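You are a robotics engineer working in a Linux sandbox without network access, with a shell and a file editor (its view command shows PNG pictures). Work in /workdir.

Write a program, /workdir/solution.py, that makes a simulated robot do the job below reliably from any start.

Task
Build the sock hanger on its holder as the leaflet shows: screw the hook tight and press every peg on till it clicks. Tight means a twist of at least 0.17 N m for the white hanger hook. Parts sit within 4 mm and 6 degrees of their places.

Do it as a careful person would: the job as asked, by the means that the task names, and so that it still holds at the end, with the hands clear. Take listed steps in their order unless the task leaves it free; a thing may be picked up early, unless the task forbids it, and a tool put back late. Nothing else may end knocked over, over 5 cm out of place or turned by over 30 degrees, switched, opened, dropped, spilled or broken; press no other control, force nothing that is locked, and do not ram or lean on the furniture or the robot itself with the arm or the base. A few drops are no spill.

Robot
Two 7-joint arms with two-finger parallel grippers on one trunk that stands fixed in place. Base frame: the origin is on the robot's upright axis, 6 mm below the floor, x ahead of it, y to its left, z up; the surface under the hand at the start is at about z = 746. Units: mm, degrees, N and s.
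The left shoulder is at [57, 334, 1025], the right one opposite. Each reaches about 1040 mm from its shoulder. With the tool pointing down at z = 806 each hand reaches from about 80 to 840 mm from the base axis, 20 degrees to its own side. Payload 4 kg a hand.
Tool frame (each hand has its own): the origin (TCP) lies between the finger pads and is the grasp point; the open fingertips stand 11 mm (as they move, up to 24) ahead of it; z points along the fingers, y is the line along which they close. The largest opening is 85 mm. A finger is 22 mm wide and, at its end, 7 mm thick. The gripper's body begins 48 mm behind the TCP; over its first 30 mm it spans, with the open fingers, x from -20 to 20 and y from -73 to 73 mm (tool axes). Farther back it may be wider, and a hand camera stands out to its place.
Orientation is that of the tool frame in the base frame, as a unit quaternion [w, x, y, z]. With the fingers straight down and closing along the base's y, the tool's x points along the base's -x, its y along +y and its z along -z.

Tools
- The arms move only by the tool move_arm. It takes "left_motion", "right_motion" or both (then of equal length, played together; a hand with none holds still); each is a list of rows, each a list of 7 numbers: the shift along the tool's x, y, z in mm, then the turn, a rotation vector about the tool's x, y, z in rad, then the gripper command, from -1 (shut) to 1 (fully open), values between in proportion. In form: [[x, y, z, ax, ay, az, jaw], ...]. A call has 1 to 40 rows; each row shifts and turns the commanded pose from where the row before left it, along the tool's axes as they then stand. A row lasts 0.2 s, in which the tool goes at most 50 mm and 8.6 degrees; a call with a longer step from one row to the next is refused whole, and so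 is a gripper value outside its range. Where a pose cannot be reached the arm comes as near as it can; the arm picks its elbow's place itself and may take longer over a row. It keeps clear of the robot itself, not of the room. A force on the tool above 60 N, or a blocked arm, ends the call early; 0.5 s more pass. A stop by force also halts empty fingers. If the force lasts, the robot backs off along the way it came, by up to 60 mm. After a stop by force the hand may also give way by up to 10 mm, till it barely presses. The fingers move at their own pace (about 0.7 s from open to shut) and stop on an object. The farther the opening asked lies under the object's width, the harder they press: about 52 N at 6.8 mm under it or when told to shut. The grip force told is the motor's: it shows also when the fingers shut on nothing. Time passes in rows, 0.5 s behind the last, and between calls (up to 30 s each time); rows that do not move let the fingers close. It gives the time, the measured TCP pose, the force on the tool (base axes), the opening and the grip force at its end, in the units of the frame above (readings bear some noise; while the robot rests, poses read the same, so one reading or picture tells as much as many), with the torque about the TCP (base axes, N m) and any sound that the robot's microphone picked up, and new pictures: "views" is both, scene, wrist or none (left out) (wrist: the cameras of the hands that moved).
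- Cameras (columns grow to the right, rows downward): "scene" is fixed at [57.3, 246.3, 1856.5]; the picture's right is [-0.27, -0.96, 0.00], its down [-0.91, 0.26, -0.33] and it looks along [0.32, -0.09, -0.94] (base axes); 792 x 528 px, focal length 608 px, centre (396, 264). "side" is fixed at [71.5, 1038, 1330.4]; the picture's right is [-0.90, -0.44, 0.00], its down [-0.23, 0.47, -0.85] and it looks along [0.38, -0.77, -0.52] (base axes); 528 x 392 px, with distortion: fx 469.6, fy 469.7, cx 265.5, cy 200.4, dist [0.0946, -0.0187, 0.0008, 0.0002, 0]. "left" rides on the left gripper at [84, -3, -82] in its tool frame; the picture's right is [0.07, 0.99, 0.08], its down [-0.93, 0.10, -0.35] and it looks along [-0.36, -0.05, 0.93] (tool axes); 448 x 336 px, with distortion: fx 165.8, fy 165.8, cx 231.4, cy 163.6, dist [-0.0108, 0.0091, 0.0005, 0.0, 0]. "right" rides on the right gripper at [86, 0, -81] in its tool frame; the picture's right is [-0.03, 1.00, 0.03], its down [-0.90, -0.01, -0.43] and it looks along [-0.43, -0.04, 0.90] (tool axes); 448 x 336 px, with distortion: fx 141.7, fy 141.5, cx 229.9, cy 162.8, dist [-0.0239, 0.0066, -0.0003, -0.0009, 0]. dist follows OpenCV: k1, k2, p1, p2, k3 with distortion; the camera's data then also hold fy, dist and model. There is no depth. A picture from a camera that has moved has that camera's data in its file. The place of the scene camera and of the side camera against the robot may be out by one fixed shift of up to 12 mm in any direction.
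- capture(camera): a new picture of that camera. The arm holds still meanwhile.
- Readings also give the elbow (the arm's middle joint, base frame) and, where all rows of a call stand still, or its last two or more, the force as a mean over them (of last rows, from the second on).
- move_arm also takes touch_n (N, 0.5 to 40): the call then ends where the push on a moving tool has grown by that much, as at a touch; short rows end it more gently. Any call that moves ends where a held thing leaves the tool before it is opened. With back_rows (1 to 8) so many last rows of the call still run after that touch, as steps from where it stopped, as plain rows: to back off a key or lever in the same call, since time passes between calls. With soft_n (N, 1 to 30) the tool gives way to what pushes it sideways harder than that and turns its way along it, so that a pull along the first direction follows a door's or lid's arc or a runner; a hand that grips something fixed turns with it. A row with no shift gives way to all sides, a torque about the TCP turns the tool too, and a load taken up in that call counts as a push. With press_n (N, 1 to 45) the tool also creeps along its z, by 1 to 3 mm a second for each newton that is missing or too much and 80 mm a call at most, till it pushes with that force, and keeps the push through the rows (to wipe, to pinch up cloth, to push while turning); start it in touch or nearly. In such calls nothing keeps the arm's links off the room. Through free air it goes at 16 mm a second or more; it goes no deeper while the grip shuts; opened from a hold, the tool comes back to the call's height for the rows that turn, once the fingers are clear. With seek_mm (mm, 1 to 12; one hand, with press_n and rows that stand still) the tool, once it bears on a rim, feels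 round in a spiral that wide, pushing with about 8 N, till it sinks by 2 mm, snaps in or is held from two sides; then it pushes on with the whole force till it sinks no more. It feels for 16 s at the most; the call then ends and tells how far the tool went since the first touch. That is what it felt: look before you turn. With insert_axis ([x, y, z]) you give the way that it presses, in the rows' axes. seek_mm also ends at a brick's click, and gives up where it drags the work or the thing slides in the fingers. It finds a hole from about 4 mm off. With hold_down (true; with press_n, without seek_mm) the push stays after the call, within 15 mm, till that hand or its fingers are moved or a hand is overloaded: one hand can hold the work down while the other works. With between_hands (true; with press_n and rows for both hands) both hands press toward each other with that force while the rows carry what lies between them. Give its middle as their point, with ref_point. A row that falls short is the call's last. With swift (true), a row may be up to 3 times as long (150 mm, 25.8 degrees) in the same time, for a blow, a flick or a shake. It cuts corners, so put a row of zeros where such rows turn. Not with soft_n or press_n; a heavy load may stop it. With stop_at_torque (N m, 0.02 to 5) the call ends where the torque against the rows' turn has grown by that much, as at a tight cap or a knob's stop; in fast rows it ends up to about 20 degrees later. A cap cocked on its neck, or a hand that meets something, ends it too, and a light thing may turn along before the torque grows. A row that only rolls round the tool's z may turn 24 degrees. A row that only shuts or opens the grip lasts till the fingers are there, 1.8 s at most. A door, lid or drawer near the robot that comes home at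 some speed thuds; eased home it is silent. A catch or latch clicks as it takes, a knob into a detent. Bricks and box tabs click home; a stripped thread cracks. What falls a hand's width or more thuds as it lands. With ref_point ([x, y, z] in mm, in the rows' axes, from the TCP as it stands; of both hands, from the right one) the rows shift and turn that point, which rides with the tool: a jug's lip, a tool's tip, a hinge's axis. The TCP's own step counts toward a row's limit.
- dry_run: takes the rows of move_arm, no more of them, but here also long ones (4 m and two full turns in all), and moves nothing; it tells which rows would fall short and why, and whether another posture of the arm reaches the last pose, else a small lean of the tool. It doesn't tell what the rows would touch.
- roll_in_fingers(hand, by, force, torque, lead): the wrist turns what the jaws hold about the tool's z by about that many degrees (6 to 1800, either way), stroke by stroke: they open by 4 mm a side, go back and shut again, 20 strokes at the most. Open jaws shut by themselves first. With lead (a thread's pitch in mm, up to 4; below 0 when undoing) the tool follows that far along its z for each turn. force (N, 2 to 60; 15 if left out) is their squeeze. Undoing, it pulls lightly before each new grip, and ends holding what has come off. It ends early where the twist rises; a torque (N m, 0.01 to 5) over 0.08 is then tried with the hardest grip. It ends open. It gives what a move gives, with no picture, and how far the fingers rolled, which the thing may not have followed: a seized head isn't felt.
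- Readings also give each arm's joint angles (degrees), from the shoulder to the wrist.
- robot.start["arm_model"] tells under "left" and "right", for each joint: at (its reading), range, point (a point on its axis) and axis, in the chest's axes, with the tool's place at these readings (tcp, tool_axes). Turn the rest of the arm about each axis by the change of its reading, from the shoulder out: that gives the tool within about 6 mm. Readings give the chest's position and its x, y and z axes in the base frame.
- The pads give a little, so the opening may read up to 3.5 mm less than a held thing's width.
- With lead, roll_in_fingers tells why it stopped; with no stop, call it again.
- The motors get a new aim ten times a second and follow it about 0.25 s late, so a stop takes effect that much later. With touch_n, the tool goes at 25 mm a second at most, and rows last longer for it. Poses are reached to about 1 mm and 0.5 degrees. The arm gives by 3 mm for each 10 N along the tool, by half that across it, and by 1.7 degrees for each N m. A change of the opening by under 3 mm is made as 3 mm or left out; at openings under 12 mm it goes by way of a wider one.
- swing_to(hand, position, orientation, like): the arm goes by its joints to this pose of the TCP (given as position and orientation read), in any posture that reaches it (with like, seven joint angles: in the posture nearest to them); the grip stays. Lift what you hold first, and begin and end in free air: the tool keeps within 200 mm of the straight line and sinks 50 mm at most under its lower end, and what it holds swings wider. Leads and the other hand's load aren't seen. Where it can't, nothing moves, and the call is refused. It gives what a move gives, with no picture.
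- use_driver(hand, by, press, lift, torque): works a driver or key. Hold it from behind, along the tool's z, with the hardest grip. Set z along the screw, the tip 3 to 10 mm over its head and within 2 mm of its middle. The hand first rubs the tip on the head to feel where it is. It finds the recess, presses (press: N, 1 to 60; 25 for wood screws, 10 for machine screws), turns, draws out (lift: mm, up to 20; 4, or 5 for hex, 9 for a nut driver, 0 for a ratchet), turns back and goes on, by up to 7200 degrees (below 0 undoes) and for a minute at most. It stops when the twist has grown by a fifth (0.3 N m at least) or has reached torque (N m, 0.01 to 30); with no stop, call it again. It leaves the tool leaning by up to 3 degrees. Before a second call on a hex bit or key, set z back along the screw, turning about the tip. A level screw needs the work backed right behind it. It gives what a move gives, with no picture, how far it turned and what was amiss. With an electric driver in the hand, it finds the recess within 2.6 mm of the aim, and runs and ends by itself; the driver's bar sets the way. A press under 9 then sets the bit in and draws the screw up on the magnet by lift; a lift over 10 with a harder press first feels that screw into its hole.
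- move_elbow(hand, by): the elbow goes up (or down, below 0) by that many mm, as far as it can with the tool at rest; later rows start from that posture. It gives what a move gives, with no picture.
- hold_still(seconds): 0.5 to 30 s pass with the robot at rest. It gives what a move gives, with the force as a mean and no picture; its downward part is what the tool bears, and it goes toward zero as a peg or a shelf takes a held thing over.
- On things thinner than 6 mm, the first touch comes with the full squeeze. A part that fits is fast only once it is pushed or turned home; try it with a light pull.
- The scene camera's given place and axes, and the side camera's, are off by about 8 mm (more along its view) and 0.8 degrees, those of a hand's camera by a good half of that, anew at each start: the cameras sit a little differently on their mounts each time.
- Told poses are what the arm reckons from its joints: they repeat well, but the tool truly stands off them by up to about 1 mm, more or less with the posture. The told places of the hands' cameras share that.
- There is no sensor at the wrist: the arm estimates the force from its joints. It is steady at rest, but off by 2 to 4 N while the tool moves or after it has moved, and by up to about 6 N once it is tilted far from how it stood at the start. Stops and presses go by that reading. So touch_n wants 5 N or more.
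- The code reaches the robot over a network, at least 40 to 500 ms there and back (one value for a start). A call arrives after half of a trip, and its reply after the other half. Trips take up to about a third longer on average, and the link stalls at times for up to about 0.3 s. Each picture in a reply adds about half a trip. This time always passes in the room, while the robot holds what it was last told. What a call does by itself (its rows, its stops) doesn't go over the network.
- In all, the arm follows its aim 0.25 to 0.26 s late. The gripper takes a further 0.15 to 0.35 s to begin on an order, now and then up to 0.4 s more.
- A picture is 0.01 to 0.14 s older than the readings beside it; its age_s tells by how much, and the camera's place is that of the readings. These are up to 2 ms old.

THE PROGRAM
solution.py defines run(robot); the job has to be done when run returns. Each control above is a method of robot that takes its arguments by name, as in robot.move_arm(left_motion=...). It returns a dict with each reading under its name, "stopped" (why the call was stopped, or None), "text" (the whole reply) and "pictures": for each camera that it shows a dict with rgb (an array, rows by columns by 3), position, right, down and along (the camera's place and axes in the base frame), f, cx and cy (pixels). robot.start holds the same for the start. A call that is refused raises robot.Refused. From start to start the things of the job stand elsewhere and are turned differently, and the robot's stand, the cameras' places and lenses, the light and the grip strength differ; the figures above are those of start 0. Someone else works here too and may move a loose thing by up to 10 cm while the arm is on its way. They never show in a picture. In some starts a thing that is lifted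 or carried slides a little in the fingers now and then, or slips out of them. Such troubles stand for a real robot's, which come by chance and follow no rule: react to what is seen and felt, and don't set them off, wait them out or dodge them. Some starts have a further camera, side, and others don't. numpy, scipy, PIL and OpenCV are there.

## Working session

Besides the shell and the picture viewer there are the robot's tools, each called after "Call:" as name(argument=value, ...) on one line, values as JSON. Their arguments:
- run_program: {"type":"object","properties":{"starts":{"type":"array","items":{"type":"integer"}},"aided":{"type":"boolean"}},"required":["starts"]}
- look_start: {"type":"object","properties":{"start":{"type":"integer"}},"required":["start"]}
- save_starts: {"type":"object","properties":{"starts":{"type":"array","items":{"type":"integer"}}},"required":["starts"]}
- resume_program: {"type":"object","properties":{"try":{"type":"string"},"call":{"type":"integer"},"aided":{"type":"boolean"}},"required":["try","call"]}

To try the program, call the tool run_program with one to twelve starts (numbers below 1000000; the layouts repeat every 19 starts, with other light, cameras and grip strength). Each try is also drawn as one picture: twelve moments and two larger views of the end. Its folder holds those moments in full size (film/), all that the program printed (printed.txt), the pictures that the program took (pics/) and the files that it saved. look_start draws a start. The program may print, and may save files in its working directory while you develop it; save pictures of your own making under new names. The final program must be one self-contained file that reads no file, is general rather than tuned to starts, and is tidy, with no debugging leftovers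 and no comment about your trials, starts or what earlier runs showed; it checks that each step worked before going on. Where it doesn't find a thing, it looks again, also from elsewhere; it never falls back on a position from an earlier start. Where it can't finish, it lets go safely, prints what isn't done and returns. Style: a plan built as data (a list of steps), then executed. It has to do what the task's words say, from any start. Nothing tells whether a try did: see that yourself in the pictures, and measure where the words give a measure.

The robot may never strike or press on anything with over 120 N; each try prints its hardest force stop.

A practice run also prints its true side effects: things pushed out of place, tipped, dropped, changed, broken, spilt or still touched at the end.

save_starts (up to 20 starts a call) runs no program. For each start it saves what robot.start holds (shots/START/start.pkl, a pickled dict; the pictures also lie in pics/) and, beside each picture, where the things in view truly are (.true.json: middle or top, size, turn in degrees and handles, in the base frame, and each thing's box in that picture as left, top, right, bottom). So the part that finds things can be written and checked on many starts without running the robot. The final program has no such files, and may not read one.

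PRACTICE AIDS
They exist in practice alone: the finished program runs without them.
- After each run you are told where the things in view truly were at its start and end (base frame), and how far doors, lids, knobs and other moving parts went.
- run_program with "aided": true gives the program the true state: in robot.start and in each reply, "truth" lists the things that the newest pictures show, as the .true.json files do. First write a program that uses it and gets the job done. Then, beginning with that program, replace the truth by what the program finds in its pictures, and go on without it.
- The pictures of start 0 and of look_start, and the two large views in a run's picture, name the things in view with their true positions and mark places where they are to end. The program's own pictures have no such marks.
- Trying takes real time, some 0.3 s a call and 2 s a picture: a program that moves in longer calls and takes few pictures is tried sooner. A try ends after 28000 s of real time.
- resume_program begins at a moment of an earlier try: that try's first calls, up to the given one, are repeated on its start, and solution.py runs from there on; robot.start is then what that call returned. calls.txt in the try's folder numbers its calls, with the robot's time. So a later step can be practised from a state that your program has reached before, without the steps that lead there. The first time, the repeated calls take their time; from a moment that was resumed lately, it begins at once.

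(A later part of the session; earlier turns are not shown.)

```bash
cd /workdir && ls -la . src dev tmp | head -120 && wc -l src/*.py
```

```text
.:
total 112
drwxr-xr-x  9 agent agent  4096 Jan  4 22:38 .
drwxr-xr-x 22 root  root   4096 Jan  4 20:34 ..
-rw-r--r--  1 agent agent   870 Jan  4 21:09 crop.py
drwxr-xr-x  2 agent agent  4096 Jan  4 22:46 dev
-rw-r--r--  1 agent agent   738 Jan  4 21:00 mont.py
drwxr-xr-x  2 agent agent  4096 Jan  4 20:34 pics
drwxr-xr-x 20 agent agent  4096 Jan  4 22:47 runs
-rw-r--r--  1 agent agent   128 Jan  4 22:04 short.sh
drwxr-xr-x 27 agent agent  4096 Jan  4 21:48 shots
-rw-r--r--  1 agent agent   338 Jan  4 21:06 showlog.py
-rw-r--r--  1 agent agent   389 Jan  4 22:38 sl.py
-rw-r--r--  1 agent agent 45707 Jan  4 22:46 solution.py
drwxr-xr-x  2 agent agent  4096 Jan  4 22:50 src
drwxr-xr-x  3 agent agent  4096 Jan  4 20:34 start0
drwxr-xr-x  2 agent agent  4096 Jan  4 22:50 tmp

dev:
total 72
drwxr-xr-x 2 agent agent 4096 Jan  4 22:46 .
drwxr-xr-x 9 agent agent 4096 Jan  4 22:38 ..
-rw-r--r-- 1 agent agent 2738 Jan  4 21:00 base.py
-rw-r--r-- 1 agent agent 1005 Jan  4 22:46 d1.py
-rw-r--r-- 1 agent agent 1182 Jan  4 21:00 e1.py
-rw-r--r-- 1 agent agent 1134 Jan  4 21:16 e2.py
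-rw-r--r-- 1 agent agent 1934 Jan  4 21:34 e3.py
-rw-r--r-- 1 agent agent  419 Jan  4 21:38 e4.py
-rw-r--r-- 1 agent agent 2042 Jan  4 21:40 e5.py
-rw-r--r-- 1 agent agent 1027 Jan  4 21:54 e6.py
-rw-r--r-- 1 agent agent  506 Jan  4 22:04 e7.py
-rw-r--r-- 1 agent agent 2072 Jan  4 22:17 e8.py
-rw-r--r-- 1 agent agent 1028 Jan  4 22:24 e9.py
-rw-r--r-- 1 agent agent 3275 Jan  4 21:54 ex.py
-rw-r--r-- 1 agent agent 3318 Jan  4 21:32 geo.py
-rw-r--r-- 1 agent agent 1222 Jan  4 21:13 lay.py
-rw-r--r-- 1 agent agent 1446 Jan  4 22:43 rec.py
-rw-r--r-- 1 agent agent 2551 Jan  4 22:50 vis.py

src:
total 76
drwxr-xr-x 2 agent agent 4096 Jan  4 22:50 .
drwxr-xr-x 9 agent agent 4096 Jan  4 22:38 ..
-rw-r--r-- 1 agent agent 1900 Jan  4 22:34 10_geom.py
-rw-r--r-- 1 agent agent 4707 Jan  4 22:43 20_kin.py
-rw-r--r-- 1 agent agent 7409 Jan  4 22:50 25_shapes.py
-rw-r--r-- 1 agent agent 5285 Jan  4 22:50 30_pic.py
-rw-r--r-- 1 agent agent 7245 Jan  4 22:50 40_fit.py
-rw-r--r-- 1 agent agent 4559 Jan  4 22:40 50_holder.py
-rw-r--r-- 1 agent agent 2313 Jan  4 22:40 55_leaflet.py
-rw-r--r-- 1 agent agent 3382 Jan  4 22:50 60_find.py
-rw-r--r-- 1 agent agent 4451 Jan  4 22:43 70_rig.py
-rw-r--r-- 1 agent agent 6849 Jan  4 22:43 75_move.py

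tmp:
total 11904
drwxr-xr-x 2 agent agent    4096 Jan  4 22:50 .
drwxr-xr-x 9 agent agent    4096 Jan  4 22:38 ..
-rw-r--r-- 1 agent agent     938 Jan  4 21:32 P0.pkl
-rw-r--r-- 1 agent agent 2195643 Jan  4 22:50 a.png
-rw-r--r-- 1 agent agent     524 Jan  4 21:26 g0.py
-rw-r--r-- 1 agent agent    1873 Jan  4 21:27 g1.py
-rw-r--r-- 1 agent agent    3310 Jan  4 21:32 g2.py
-rw-r--r-- 1 agent agent     888 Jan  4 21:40 g3.py
-rw-r--r-- 1 agent agent    1709 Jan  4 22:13 g4.py
-rw-r--r-- 1 agent agent    1009 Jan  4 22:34 h1.py
-rw-r--r-- 1 agent agent     593 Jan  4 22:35 h2.py
-rw-r--r-- 1 agent agent     591 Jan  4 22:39 h3.py
-rw-r--r-- 1 agent agent     696 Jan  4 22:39 h4.py
-rw-r--r-- 1 agent agent     512 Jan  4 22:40 h5.py
-rw-r--r-- 1 agent agent     474 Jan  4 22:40 h6.py
-rw-r--r-- 1 agent agent     572 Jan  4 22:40 h7.py
-rw-r--r-- 1 agent agent     453 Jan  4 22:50 h8.py
-rw-r--r-- 1 agent agent    1718 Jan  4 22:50 h9.py
-rw-r--r-- 1 agent agent     317 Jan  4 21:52 k.py
-rw-r--r-- 1 agent agent 3356524 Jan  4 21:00 m1.png
-rw-r--r-- 1 agent agent 3385029 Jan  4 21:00 m2.png
-rw-r--r-- 1 agent agent 3169683 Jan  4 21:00 m3.png
   84 src/10_geom.py
   93 src/20_kin.py
  158 src/25_shapes.py
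  111 src/30_pic.py
  145 src/40_fit.py
   89 src/50_holder.py
   42 src/55_leaflet.py
   65 src/60_find.py
   99 src/70_rig.py
  128 src/75_move.py
 1014 total
```

```bash
cd /workdir && cat src/10_geom.py src/20_kin.py src/25_shapes.py
```

```text
import itertools
from functools import cached_property, lru_cache

import cv2
import numpy as np
from scipy import ndimage
from scipy.optimize import least_squares, linear_sum_assignment
from scipy.spatial import ConvexHull, cKDTree
from scipy.spatial.transform import Rotation

HANDS = ("left", "right")
X, Y, Z = np.eye(3)


class Trouble(Exception):
    """A step did not work out; the message says what was seen or felt."""


# ---------------------------------------------------------------- frames (4 x 4, mm, degrees)

def unit(v):
    return np.asarray(v, float) / np.maximum(np.linalg.norm(v, axis=-1, keepdims=True), 1e-12)


def frame(at=(0, 0, 0), axes=np.eye(3)):
    pose = np.eye(4)
    pose[:3, :3], pose[:3, 3] = axes, at
    return pose


def shift(x=0.0, y=0.0, z=0.0):
    return frame((x, y, z))


def turn(vector):
    return frame(axes=cv2.Rodrigues(np.radians(np.asarray(vector, float)))[0])


def nudge(six):
    return shift(*six[:3]) @ turn(six[3:])


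def inverse(pose):
    return frame(-pose[:3, :3].T @ pose[:3, 3], pose[:3, :3].T)


def apply(pose, points):
    return np.asarray(points, float) @ pose[:3, :3].T + pose[:3, 3]


def turn_of(pose):
    return Rotation.from_matrix(pose[:3, :3]).as_rotvec(degrees=True)


def heading(v):
    return np.degrees(np.arctan2(v[1], v[0]))


def wrap(angle, period=360.0):
    return (angle + period / 2) % period - period / 2


def angle_between(a, b):
    return np.degrees(np.arccos(np.clip(unit(a) @ unit(b), -1, 1)))


def apart(a, b):
    """Distance and angle between two poses."""
    return np.linalg.norm(a[:3, 3] - b[:3, 3]), np.linalg.norm(turn_of(inverse(a) @ b))


def between(a, b, share):
    pose = a @ turn(share * turn_of(inverse(a) @ b))
    pose[:3, 3] = a[:3, 3] + share * (b[:3, 3] - a[:3, 3])
    return pose


def upright(at, yaw):
    return shift(*at) @ turn(yaw * Z)


FINGERS_DOWN = turn(180 * X)


# ---------------------------------------------------------------- the arm's joints

def spin(axis, degrees):
    """Rotation matrices about one axis for many angles."""
    k = np.cross(np.eye(3), axis)
    a = np.radians(degrees)[:, None, None]
    return np.eye(3) + np.sin(a) * k + (1 - np.cos(a)) * (k @ k)


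class Kinematics:
    """One arm as shoulder, elbow and wrist; the elbow's swivel is the free choice."""

    SWIVELS = np.arange(-60.0, 61.0, 10.0)

    def __init__(self, model, chest):
        self.axes = unit(np.array(model["axis"]) @ chest[:3, :3].T)
        self.points = apply(chest, model["point"])
        self.tool = chest @ frame(model["tcp"], np.array(model["tool_axes"]).T)
        self.low, self.high = np.array(model["range"]).T
        tools, points, axes = self.forward(-np.array([model["at"]]))
        self.tool, self.points, self.axes = tools[0], points[0], axes[0]
        self.signs = np.sign(self.axes.sum(1))
        self.shoulder = np.r_[self.points[0, :2], self.points[1, 2]]
        self.upper, self.fore = np.diff(self.points[[1, 3, 5], 2])
        self.hand = self.tool[2, 3] - self.points[5, 2]

    def forward(self, joints):
        """Tool poses, joint places and joint axes for rows of joint angles."""
        rot, at = np.tile(np.eye(3), (len(joints), 1, 1)), np.zeros((len(joints), 3))
        points, axes = [], []
        for axis, point, angles in zip(self.axes, self.points, np.transpose(joints)):
            points.append(rot @ point + at)
            axes.append(rot @ axis)
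            rot = rot @ spin(axis, angles)
            at = points[-1] - rot @ point
        poses = np.tile(np.eye(4), (len(joints), 1, 1))
        poses[:, :3, :3], poses[:, :3, 3] = rot, at
        return poses @ self.tool, np.stack(points, 1), np.stack(axes, 1)

    def _solve(self, wrists, axes):
        span = np.linalg.norm(wrists, axis=1)
        cos_bend = (span ** 2 - self.upper ** 2 - self.fore ** 2) / (2 * self.upper * self.fore)
        bend = np.arccos(np.clip(cos_bend, -1, 1))
        lean = np.arctan2(self.fore * np.sin(bend), self.upper + self.fore * np.cos(bend))[:, None]
        line = unit(wrists)
        side = unit(np.cross(Z, line))
        swivel = np.radians(self.SWIVELS)[:, None]
        upper = np.cos(lean) * line + np.sin(lean) * (np.cos(swivel) * np.cross(line, side) + np.sin(swivel) * side)
        back = np.where((upper[:, :2] * line[:, :2]).sum(1) < 0, -1.0, 1.0)
        q = np.zeros((len(wrists), 7))
        q[:, 0] = heading((back[:, None] * upper).T)
        q[:, 1] = back * np.degrees(np.arccos(np.clip(upper[:, 2], -1, 1)))
        rot = spin(Z, q[:, 0]) @ spin(Y, q[:, 1])
        q[:, 2] = heading(np.einsum("nji,nj->in", rot, wrists))
        q[:, 3] = np.degrees(bend)
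        rot = rot @ spin(Z, q[:, 2]) @ spin(Y, q[:, 3])
        rest = rot.transpose(0, 2, 1) @ axes @ self.tool[:3, :3].T
        over = np.where(rest[:, 0, 2] < -0.5 * np.abs(rest[:, 1, 2]), -1.0, 1.0)
        q[:, 4] = heading((over[:, None] * rest[:, :, 2]).T)
        q[:, 5] = over * np.degrees(np.arccos(np.clip(rest[:, 2, 2], -1, 1)))
        rest = (spin(Z, q[:, 4]) @ spin(Y, q[:, 5])).transpose(0, 2, 1) @ rest
        q[:, 6] = heading(rest[:, :, 0].T)
        return q * self.signs

    def postures(self, pose):
        """Joint angles for each swivel, and how awkward each is (inf: out of reach)."""
        wrist = pose[:3, 3] - self.hand * pose[:3, 2] - self.shoulder
        q = self._solve(np.tile(wrist, (len(self.SWIVELS), 1)), pose[:3, :3])
        q = self._solve(wrist + pose[:3, 3] - self.forward(q)[0][:, :3, 3], pose[:3, :3])
        room = np.minimum(q - self.low, self.high - q).min(1)
        cost = ((self.SWIVELS / 40) ** 2 + np.maximum(0, 14 - room) / 8 + np.maximum(0, 35 - q[:, 3]) / 8
                + np.maximum(0, 20 - np.abs(q[:, 5])) / 15)
        return q, np.where((room > 3) & (q[:, 3] > 16), cost, np.inf)

    def best(self, poses):
        """The posture at the first pose from which all the poses are reached best, and its cost."""
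        first, total = self.postures(poses[0])
        before = first
        for pose in poses[1:]:
            if not np.isfinite(total).any():
                break
            q, cost = self.postures(pose)
            total = np.maximum(total, np.where(np.abs(q - before)[:, 4:].max(1) < 110, cost, np.inf))
            before = q
        return first[np.argmin(total)], total.min()

    def nearest(self, pose, like):
        """The posture at a pose that is most like the given one, or None."""
        q, cost = self.postures(pose)
        unlike = np.abs(q - like).sum(1) + 1e-3 * cost
        return q[unlike.argmin()] if np.isfinite(unlike.min()) else None


# ---------------------------------------------------------------- shapes, as unions of convex solids

def box(x0, x1, y0, y1, z0, z1):
    return np.array(list(itertools.product((x0, x1), (y0, y1), (z0, z1))), float)


def circle(radius, z, count=16, x=0.0):
    angles = np.arange(count) * 2 * np.pi / count
    return np.c_[x + radius * np.cos(angles), radius * np.sin(angles), np.full(count, z)]


def drum(radius, z0, z1, count=16, x=0.0):
    return np.vstack([circle(radius, z0, count, x), circle(radius, z1, count, x)])


def placed(pose, solids):
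    return [apply(pose, solid) for solid in solids]


def thinned(points, cell):
    return points[np.unique(np.round(points / cell).astype(int), axis=0, return_index=True)[1]]


class Shape:
    def __init__(self, solids, scale=1.0, grain=3.0):
        self.solids, self.grain = [scale * solid for solid in solids], grain
        self.corners = np.vstack(self.solids)
        self.middle = (self.corners.min(0) + self.corners.max(0)) / 2
        self.radius = np.linalg.norm(self.corners - self.middle, axis=1).max()

    @cached_property
    def planes(self):
        return [np.unique(ConvexHull(solid).equations.round(5), axis=0) for solid in self.solids]

    def distance(self, points):
        """About how far each point lies outside the shape."""
        return np.min([(points @ planes[:, :3].T + planes[:, 3]).max(1) for planes in self.planes], 0)

    @cached_property
    def skin(self):
        points = [self.corners]
        for solid in self.solids:
            for a, b, c in solid[ConvexHull(solid).simplices]:
                u, v = np.meshgrid(*(np.linspace(0, 1, int(np.linalg.norm(end - a) / self.grain) + 2) for end in (b, c)))
                points.append((a + u[..., None] * (b - a) + v[..., None] * (c - a))[u + v <= 1])
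        return thinned(np.vstack(points), self.grain)

    @cached_property
    def bulk(self):
        ranges = (np.arange(low + 0.5, high, 1.5) for low, high in zip(self.corners.min(0), self.corners.max(0)))
        grid = np.stack(np.meshgrid(*ranges), -1).reshape(-1, 3)
        return grid[self.distance(grid) < 0]

    @cached_property
    def core(self):
        """Points well inside and far apart, the first in the thickest place."""
        depth = -self.distance(self.bulk)
        inner = self.bulk[depth > min(0.2 * depth.max(), 2.5) + 0.1]
        points = [self.bulk[depth.argmax()]]
        for _ in range(19):
            points.append(inner[cKDTree(points).query(inner)[0].argmax()])
        return np.array(points)

    @cached_property
    def rests(self):
        """Poses in which the shape may lie on the plane z = 0."""
        faces, centre = ConvexHull(self.corners).equations, self.bulk.mean(0)
        around = np.vstack([circle(1, 0, 4), circle(1, 0, 12)])
        heights, downs = -(faces[:, :3] @ centre + faces[:, 3]), []
        for way in np.roll(around, np.ptp(self.corners, axis=0).argmax() + 1, axis=1):
            face = faces[(faces[:, :3] @ way / heights).argmax(), :3]
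            if all(angle_between(face, down) > 20 for down in downs):
                downs.append(face)
        poses = [turn(unit(np.cross(down + 1e-4 * Y, -Z)) * angle_between(down, -Z)) for down in downs]
        return [shift(z=-apply(pose, self.corners)[:, 2].min()) @ pose for pose in poses]


def finger_tip(gap):
    """How far the fingertips stand ahead of the TCP."""
    return np.sqrt(57.5 ** 2 - (gap / 2 - 5.7) ** 2) - 33


@lru_cache(maxsize=None)
def gripper(gap):
    tip, pad = finger_tip(gap), gap / 2
    knuckle = box(-14, 14, pad, pad + 32, tip - 56, tip - 47)
    finger = [box(-11, 11, pad, pad + 8, tip - 38, tip),
              np.vstack([box(-11, 11, pad, pad + 14, tip - 38, tip - 20), knuckle]),
              np.vstack([knuckle, box(-20, 20, pad, pad + 14, tip - 50, tip - 39), box(-20, 20, 6, 64 + gap / 9, -92, -60)])]
    return Shape(finger + [solid * [1, -1, 1] for solid in finger]
                 + [drum(41, -150, -63, 12), box(62, 106, -24, 24, -122, -72), drum(47, -330, -150, 12),
                    box(0, 82, -47, 47, -205, -145)], grain=10)


class Kit:
    """The hanger's parts and its holder at the size seen. The holder's origin is the middle of the hub's top."""

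    HUB_RADIUS, BASE_RADIUS, BASE_TOP, TABLE = 41.0, 133.0, -106.8, -117.7
    PINS, RING_HEIGHT, RING_RADIUS, WIRE = (78.3, 124.8), 79.8, 26.5, 4.3

    def __init__(self, scale):
        self.scale = scale
        self.stand = Shape([drum(self.BASE_RADIUS, self.TABLE, self.BASE_TOP, 72), drum(22, self.BASE_TOP, -25)]
                           + [apply(turn(60 * k * Z), drum(5.1, self.BASE_TOP, -23.3, x=120.3)) for k in range(6)], scale, 4)
        self.hub = Shape([drum(self.HUB_RADIUS, -25, 0, 48), drum(7.3, 0, 16)], scale)
        self.arm = Shape([box(0, 7.9, -7.2, 7.2, 0, 22), box(7.9, 134.8, -4, 4, 0, 12.5),
                          np.vstack([box(7.9, 24, -4, 4, 0, 22), box(48, 49, -4, 4, 0, 12.5)])]
                         + [drum(2.6, 12.5, 21.1, 12, x) for x in self.PINS], scale)
        wings = [np.vstack([box(7.5, 10.5, -17.8, -6.8, -35, -34.7), box(0, 5.6, -17.8, -6.8, -62.1, -62)]) * [side, 1, 1]
                 for side in (1, -1)]
        self.peg = Shape([np.vstack([drum(6.5, -15.3, -1.3, 20), circle(5.2, 0, 20)]), box(-2.6, 2.6, -13.7, 0, -8, -2.9),
                          box(-1.8, 1.8, -13.7, -10.9, -62, -8),
                          np.vstack([box(-5.6, 5.6, -17.8, -6.8, -62.1, -62), box(-3, 3, -17.8, -6.8, -89, -88)])]
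                         + wings, scale)
        self.hook = Shape([drum(37, 0, 3.1, 36), np.vstack([drum(14.3, 3.1, 19, 20), circle(5.8, 25, 20)])]
                          + self._wire(), scale)
        self.hub_face = scale * self._hub_face()

    def _wire(self):
        angles = np.radians(np.linspace(-119, 101, 12))
        ring = self.RING_RADIUS * np.c_[np.sin(angles), 0 * angles, np.cos(angles)] + self.RING_HEIGHT * Z
        line = np.vstack([24 * Z, 45.7 * Z, ring])
        section = circle(self.WIRE, 0, 10)
        loops = [point + section[:, :1] * np.cross(Y, way) + section[:, 1:2] * Y
                 for point, way in zip(line, unit(np.gradient(line, axis=0)))]
        return [np.vstack(pair) for pair in zip(loops, loops[1:])]

    def _hub_face(self):
        mouth = np.arcsin(4.7 / self.HUB_RADIUS)
        rim = np.linspace(mouth, np.pi / 3 - mouth, 9)
        slot = [(27, -4.7, 0), (27, -7.8, 0), (18, -7.8, 0), (18, 7.8, 0), (27, 7.8, 0), (27, 4.7, 0)]
        sixth = np.vstack([slot, self.HUB_RADIUS * np.c_[np.cos(rim), np.sin(rim), 0 * rim]])
        return np.vstack([apply(turn(60 * k * Z), sixth) for k in range(6)])

    def arm_seat(self, slot):
        """An arm's place against the hub."""
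        return turn(60 * slot * Z) @ shift(18.6 * self.scale, 0, -22.3 * self.scale)

    def peg_seat(self, pin):
        """A peg's place against its arm."""
        return shift(self.PINS[pin] * self.scale, 0, 27.8 * self.scale)


class Thing:
    """A shape of some colour at a pose; `seat` tells where on the hanger it has been fitted."""

    def __init__(self, name, shape, colour, pose):
        self.name, self.shape, self.colour, self.pose, self.seat = name, shape, colour, pose, None

    @property
    def solids(self):
        return placed(self.pose, self.shape.solids)

    @property
    def middle(self):
        return apply(self.pose, self.shape.middle)
```

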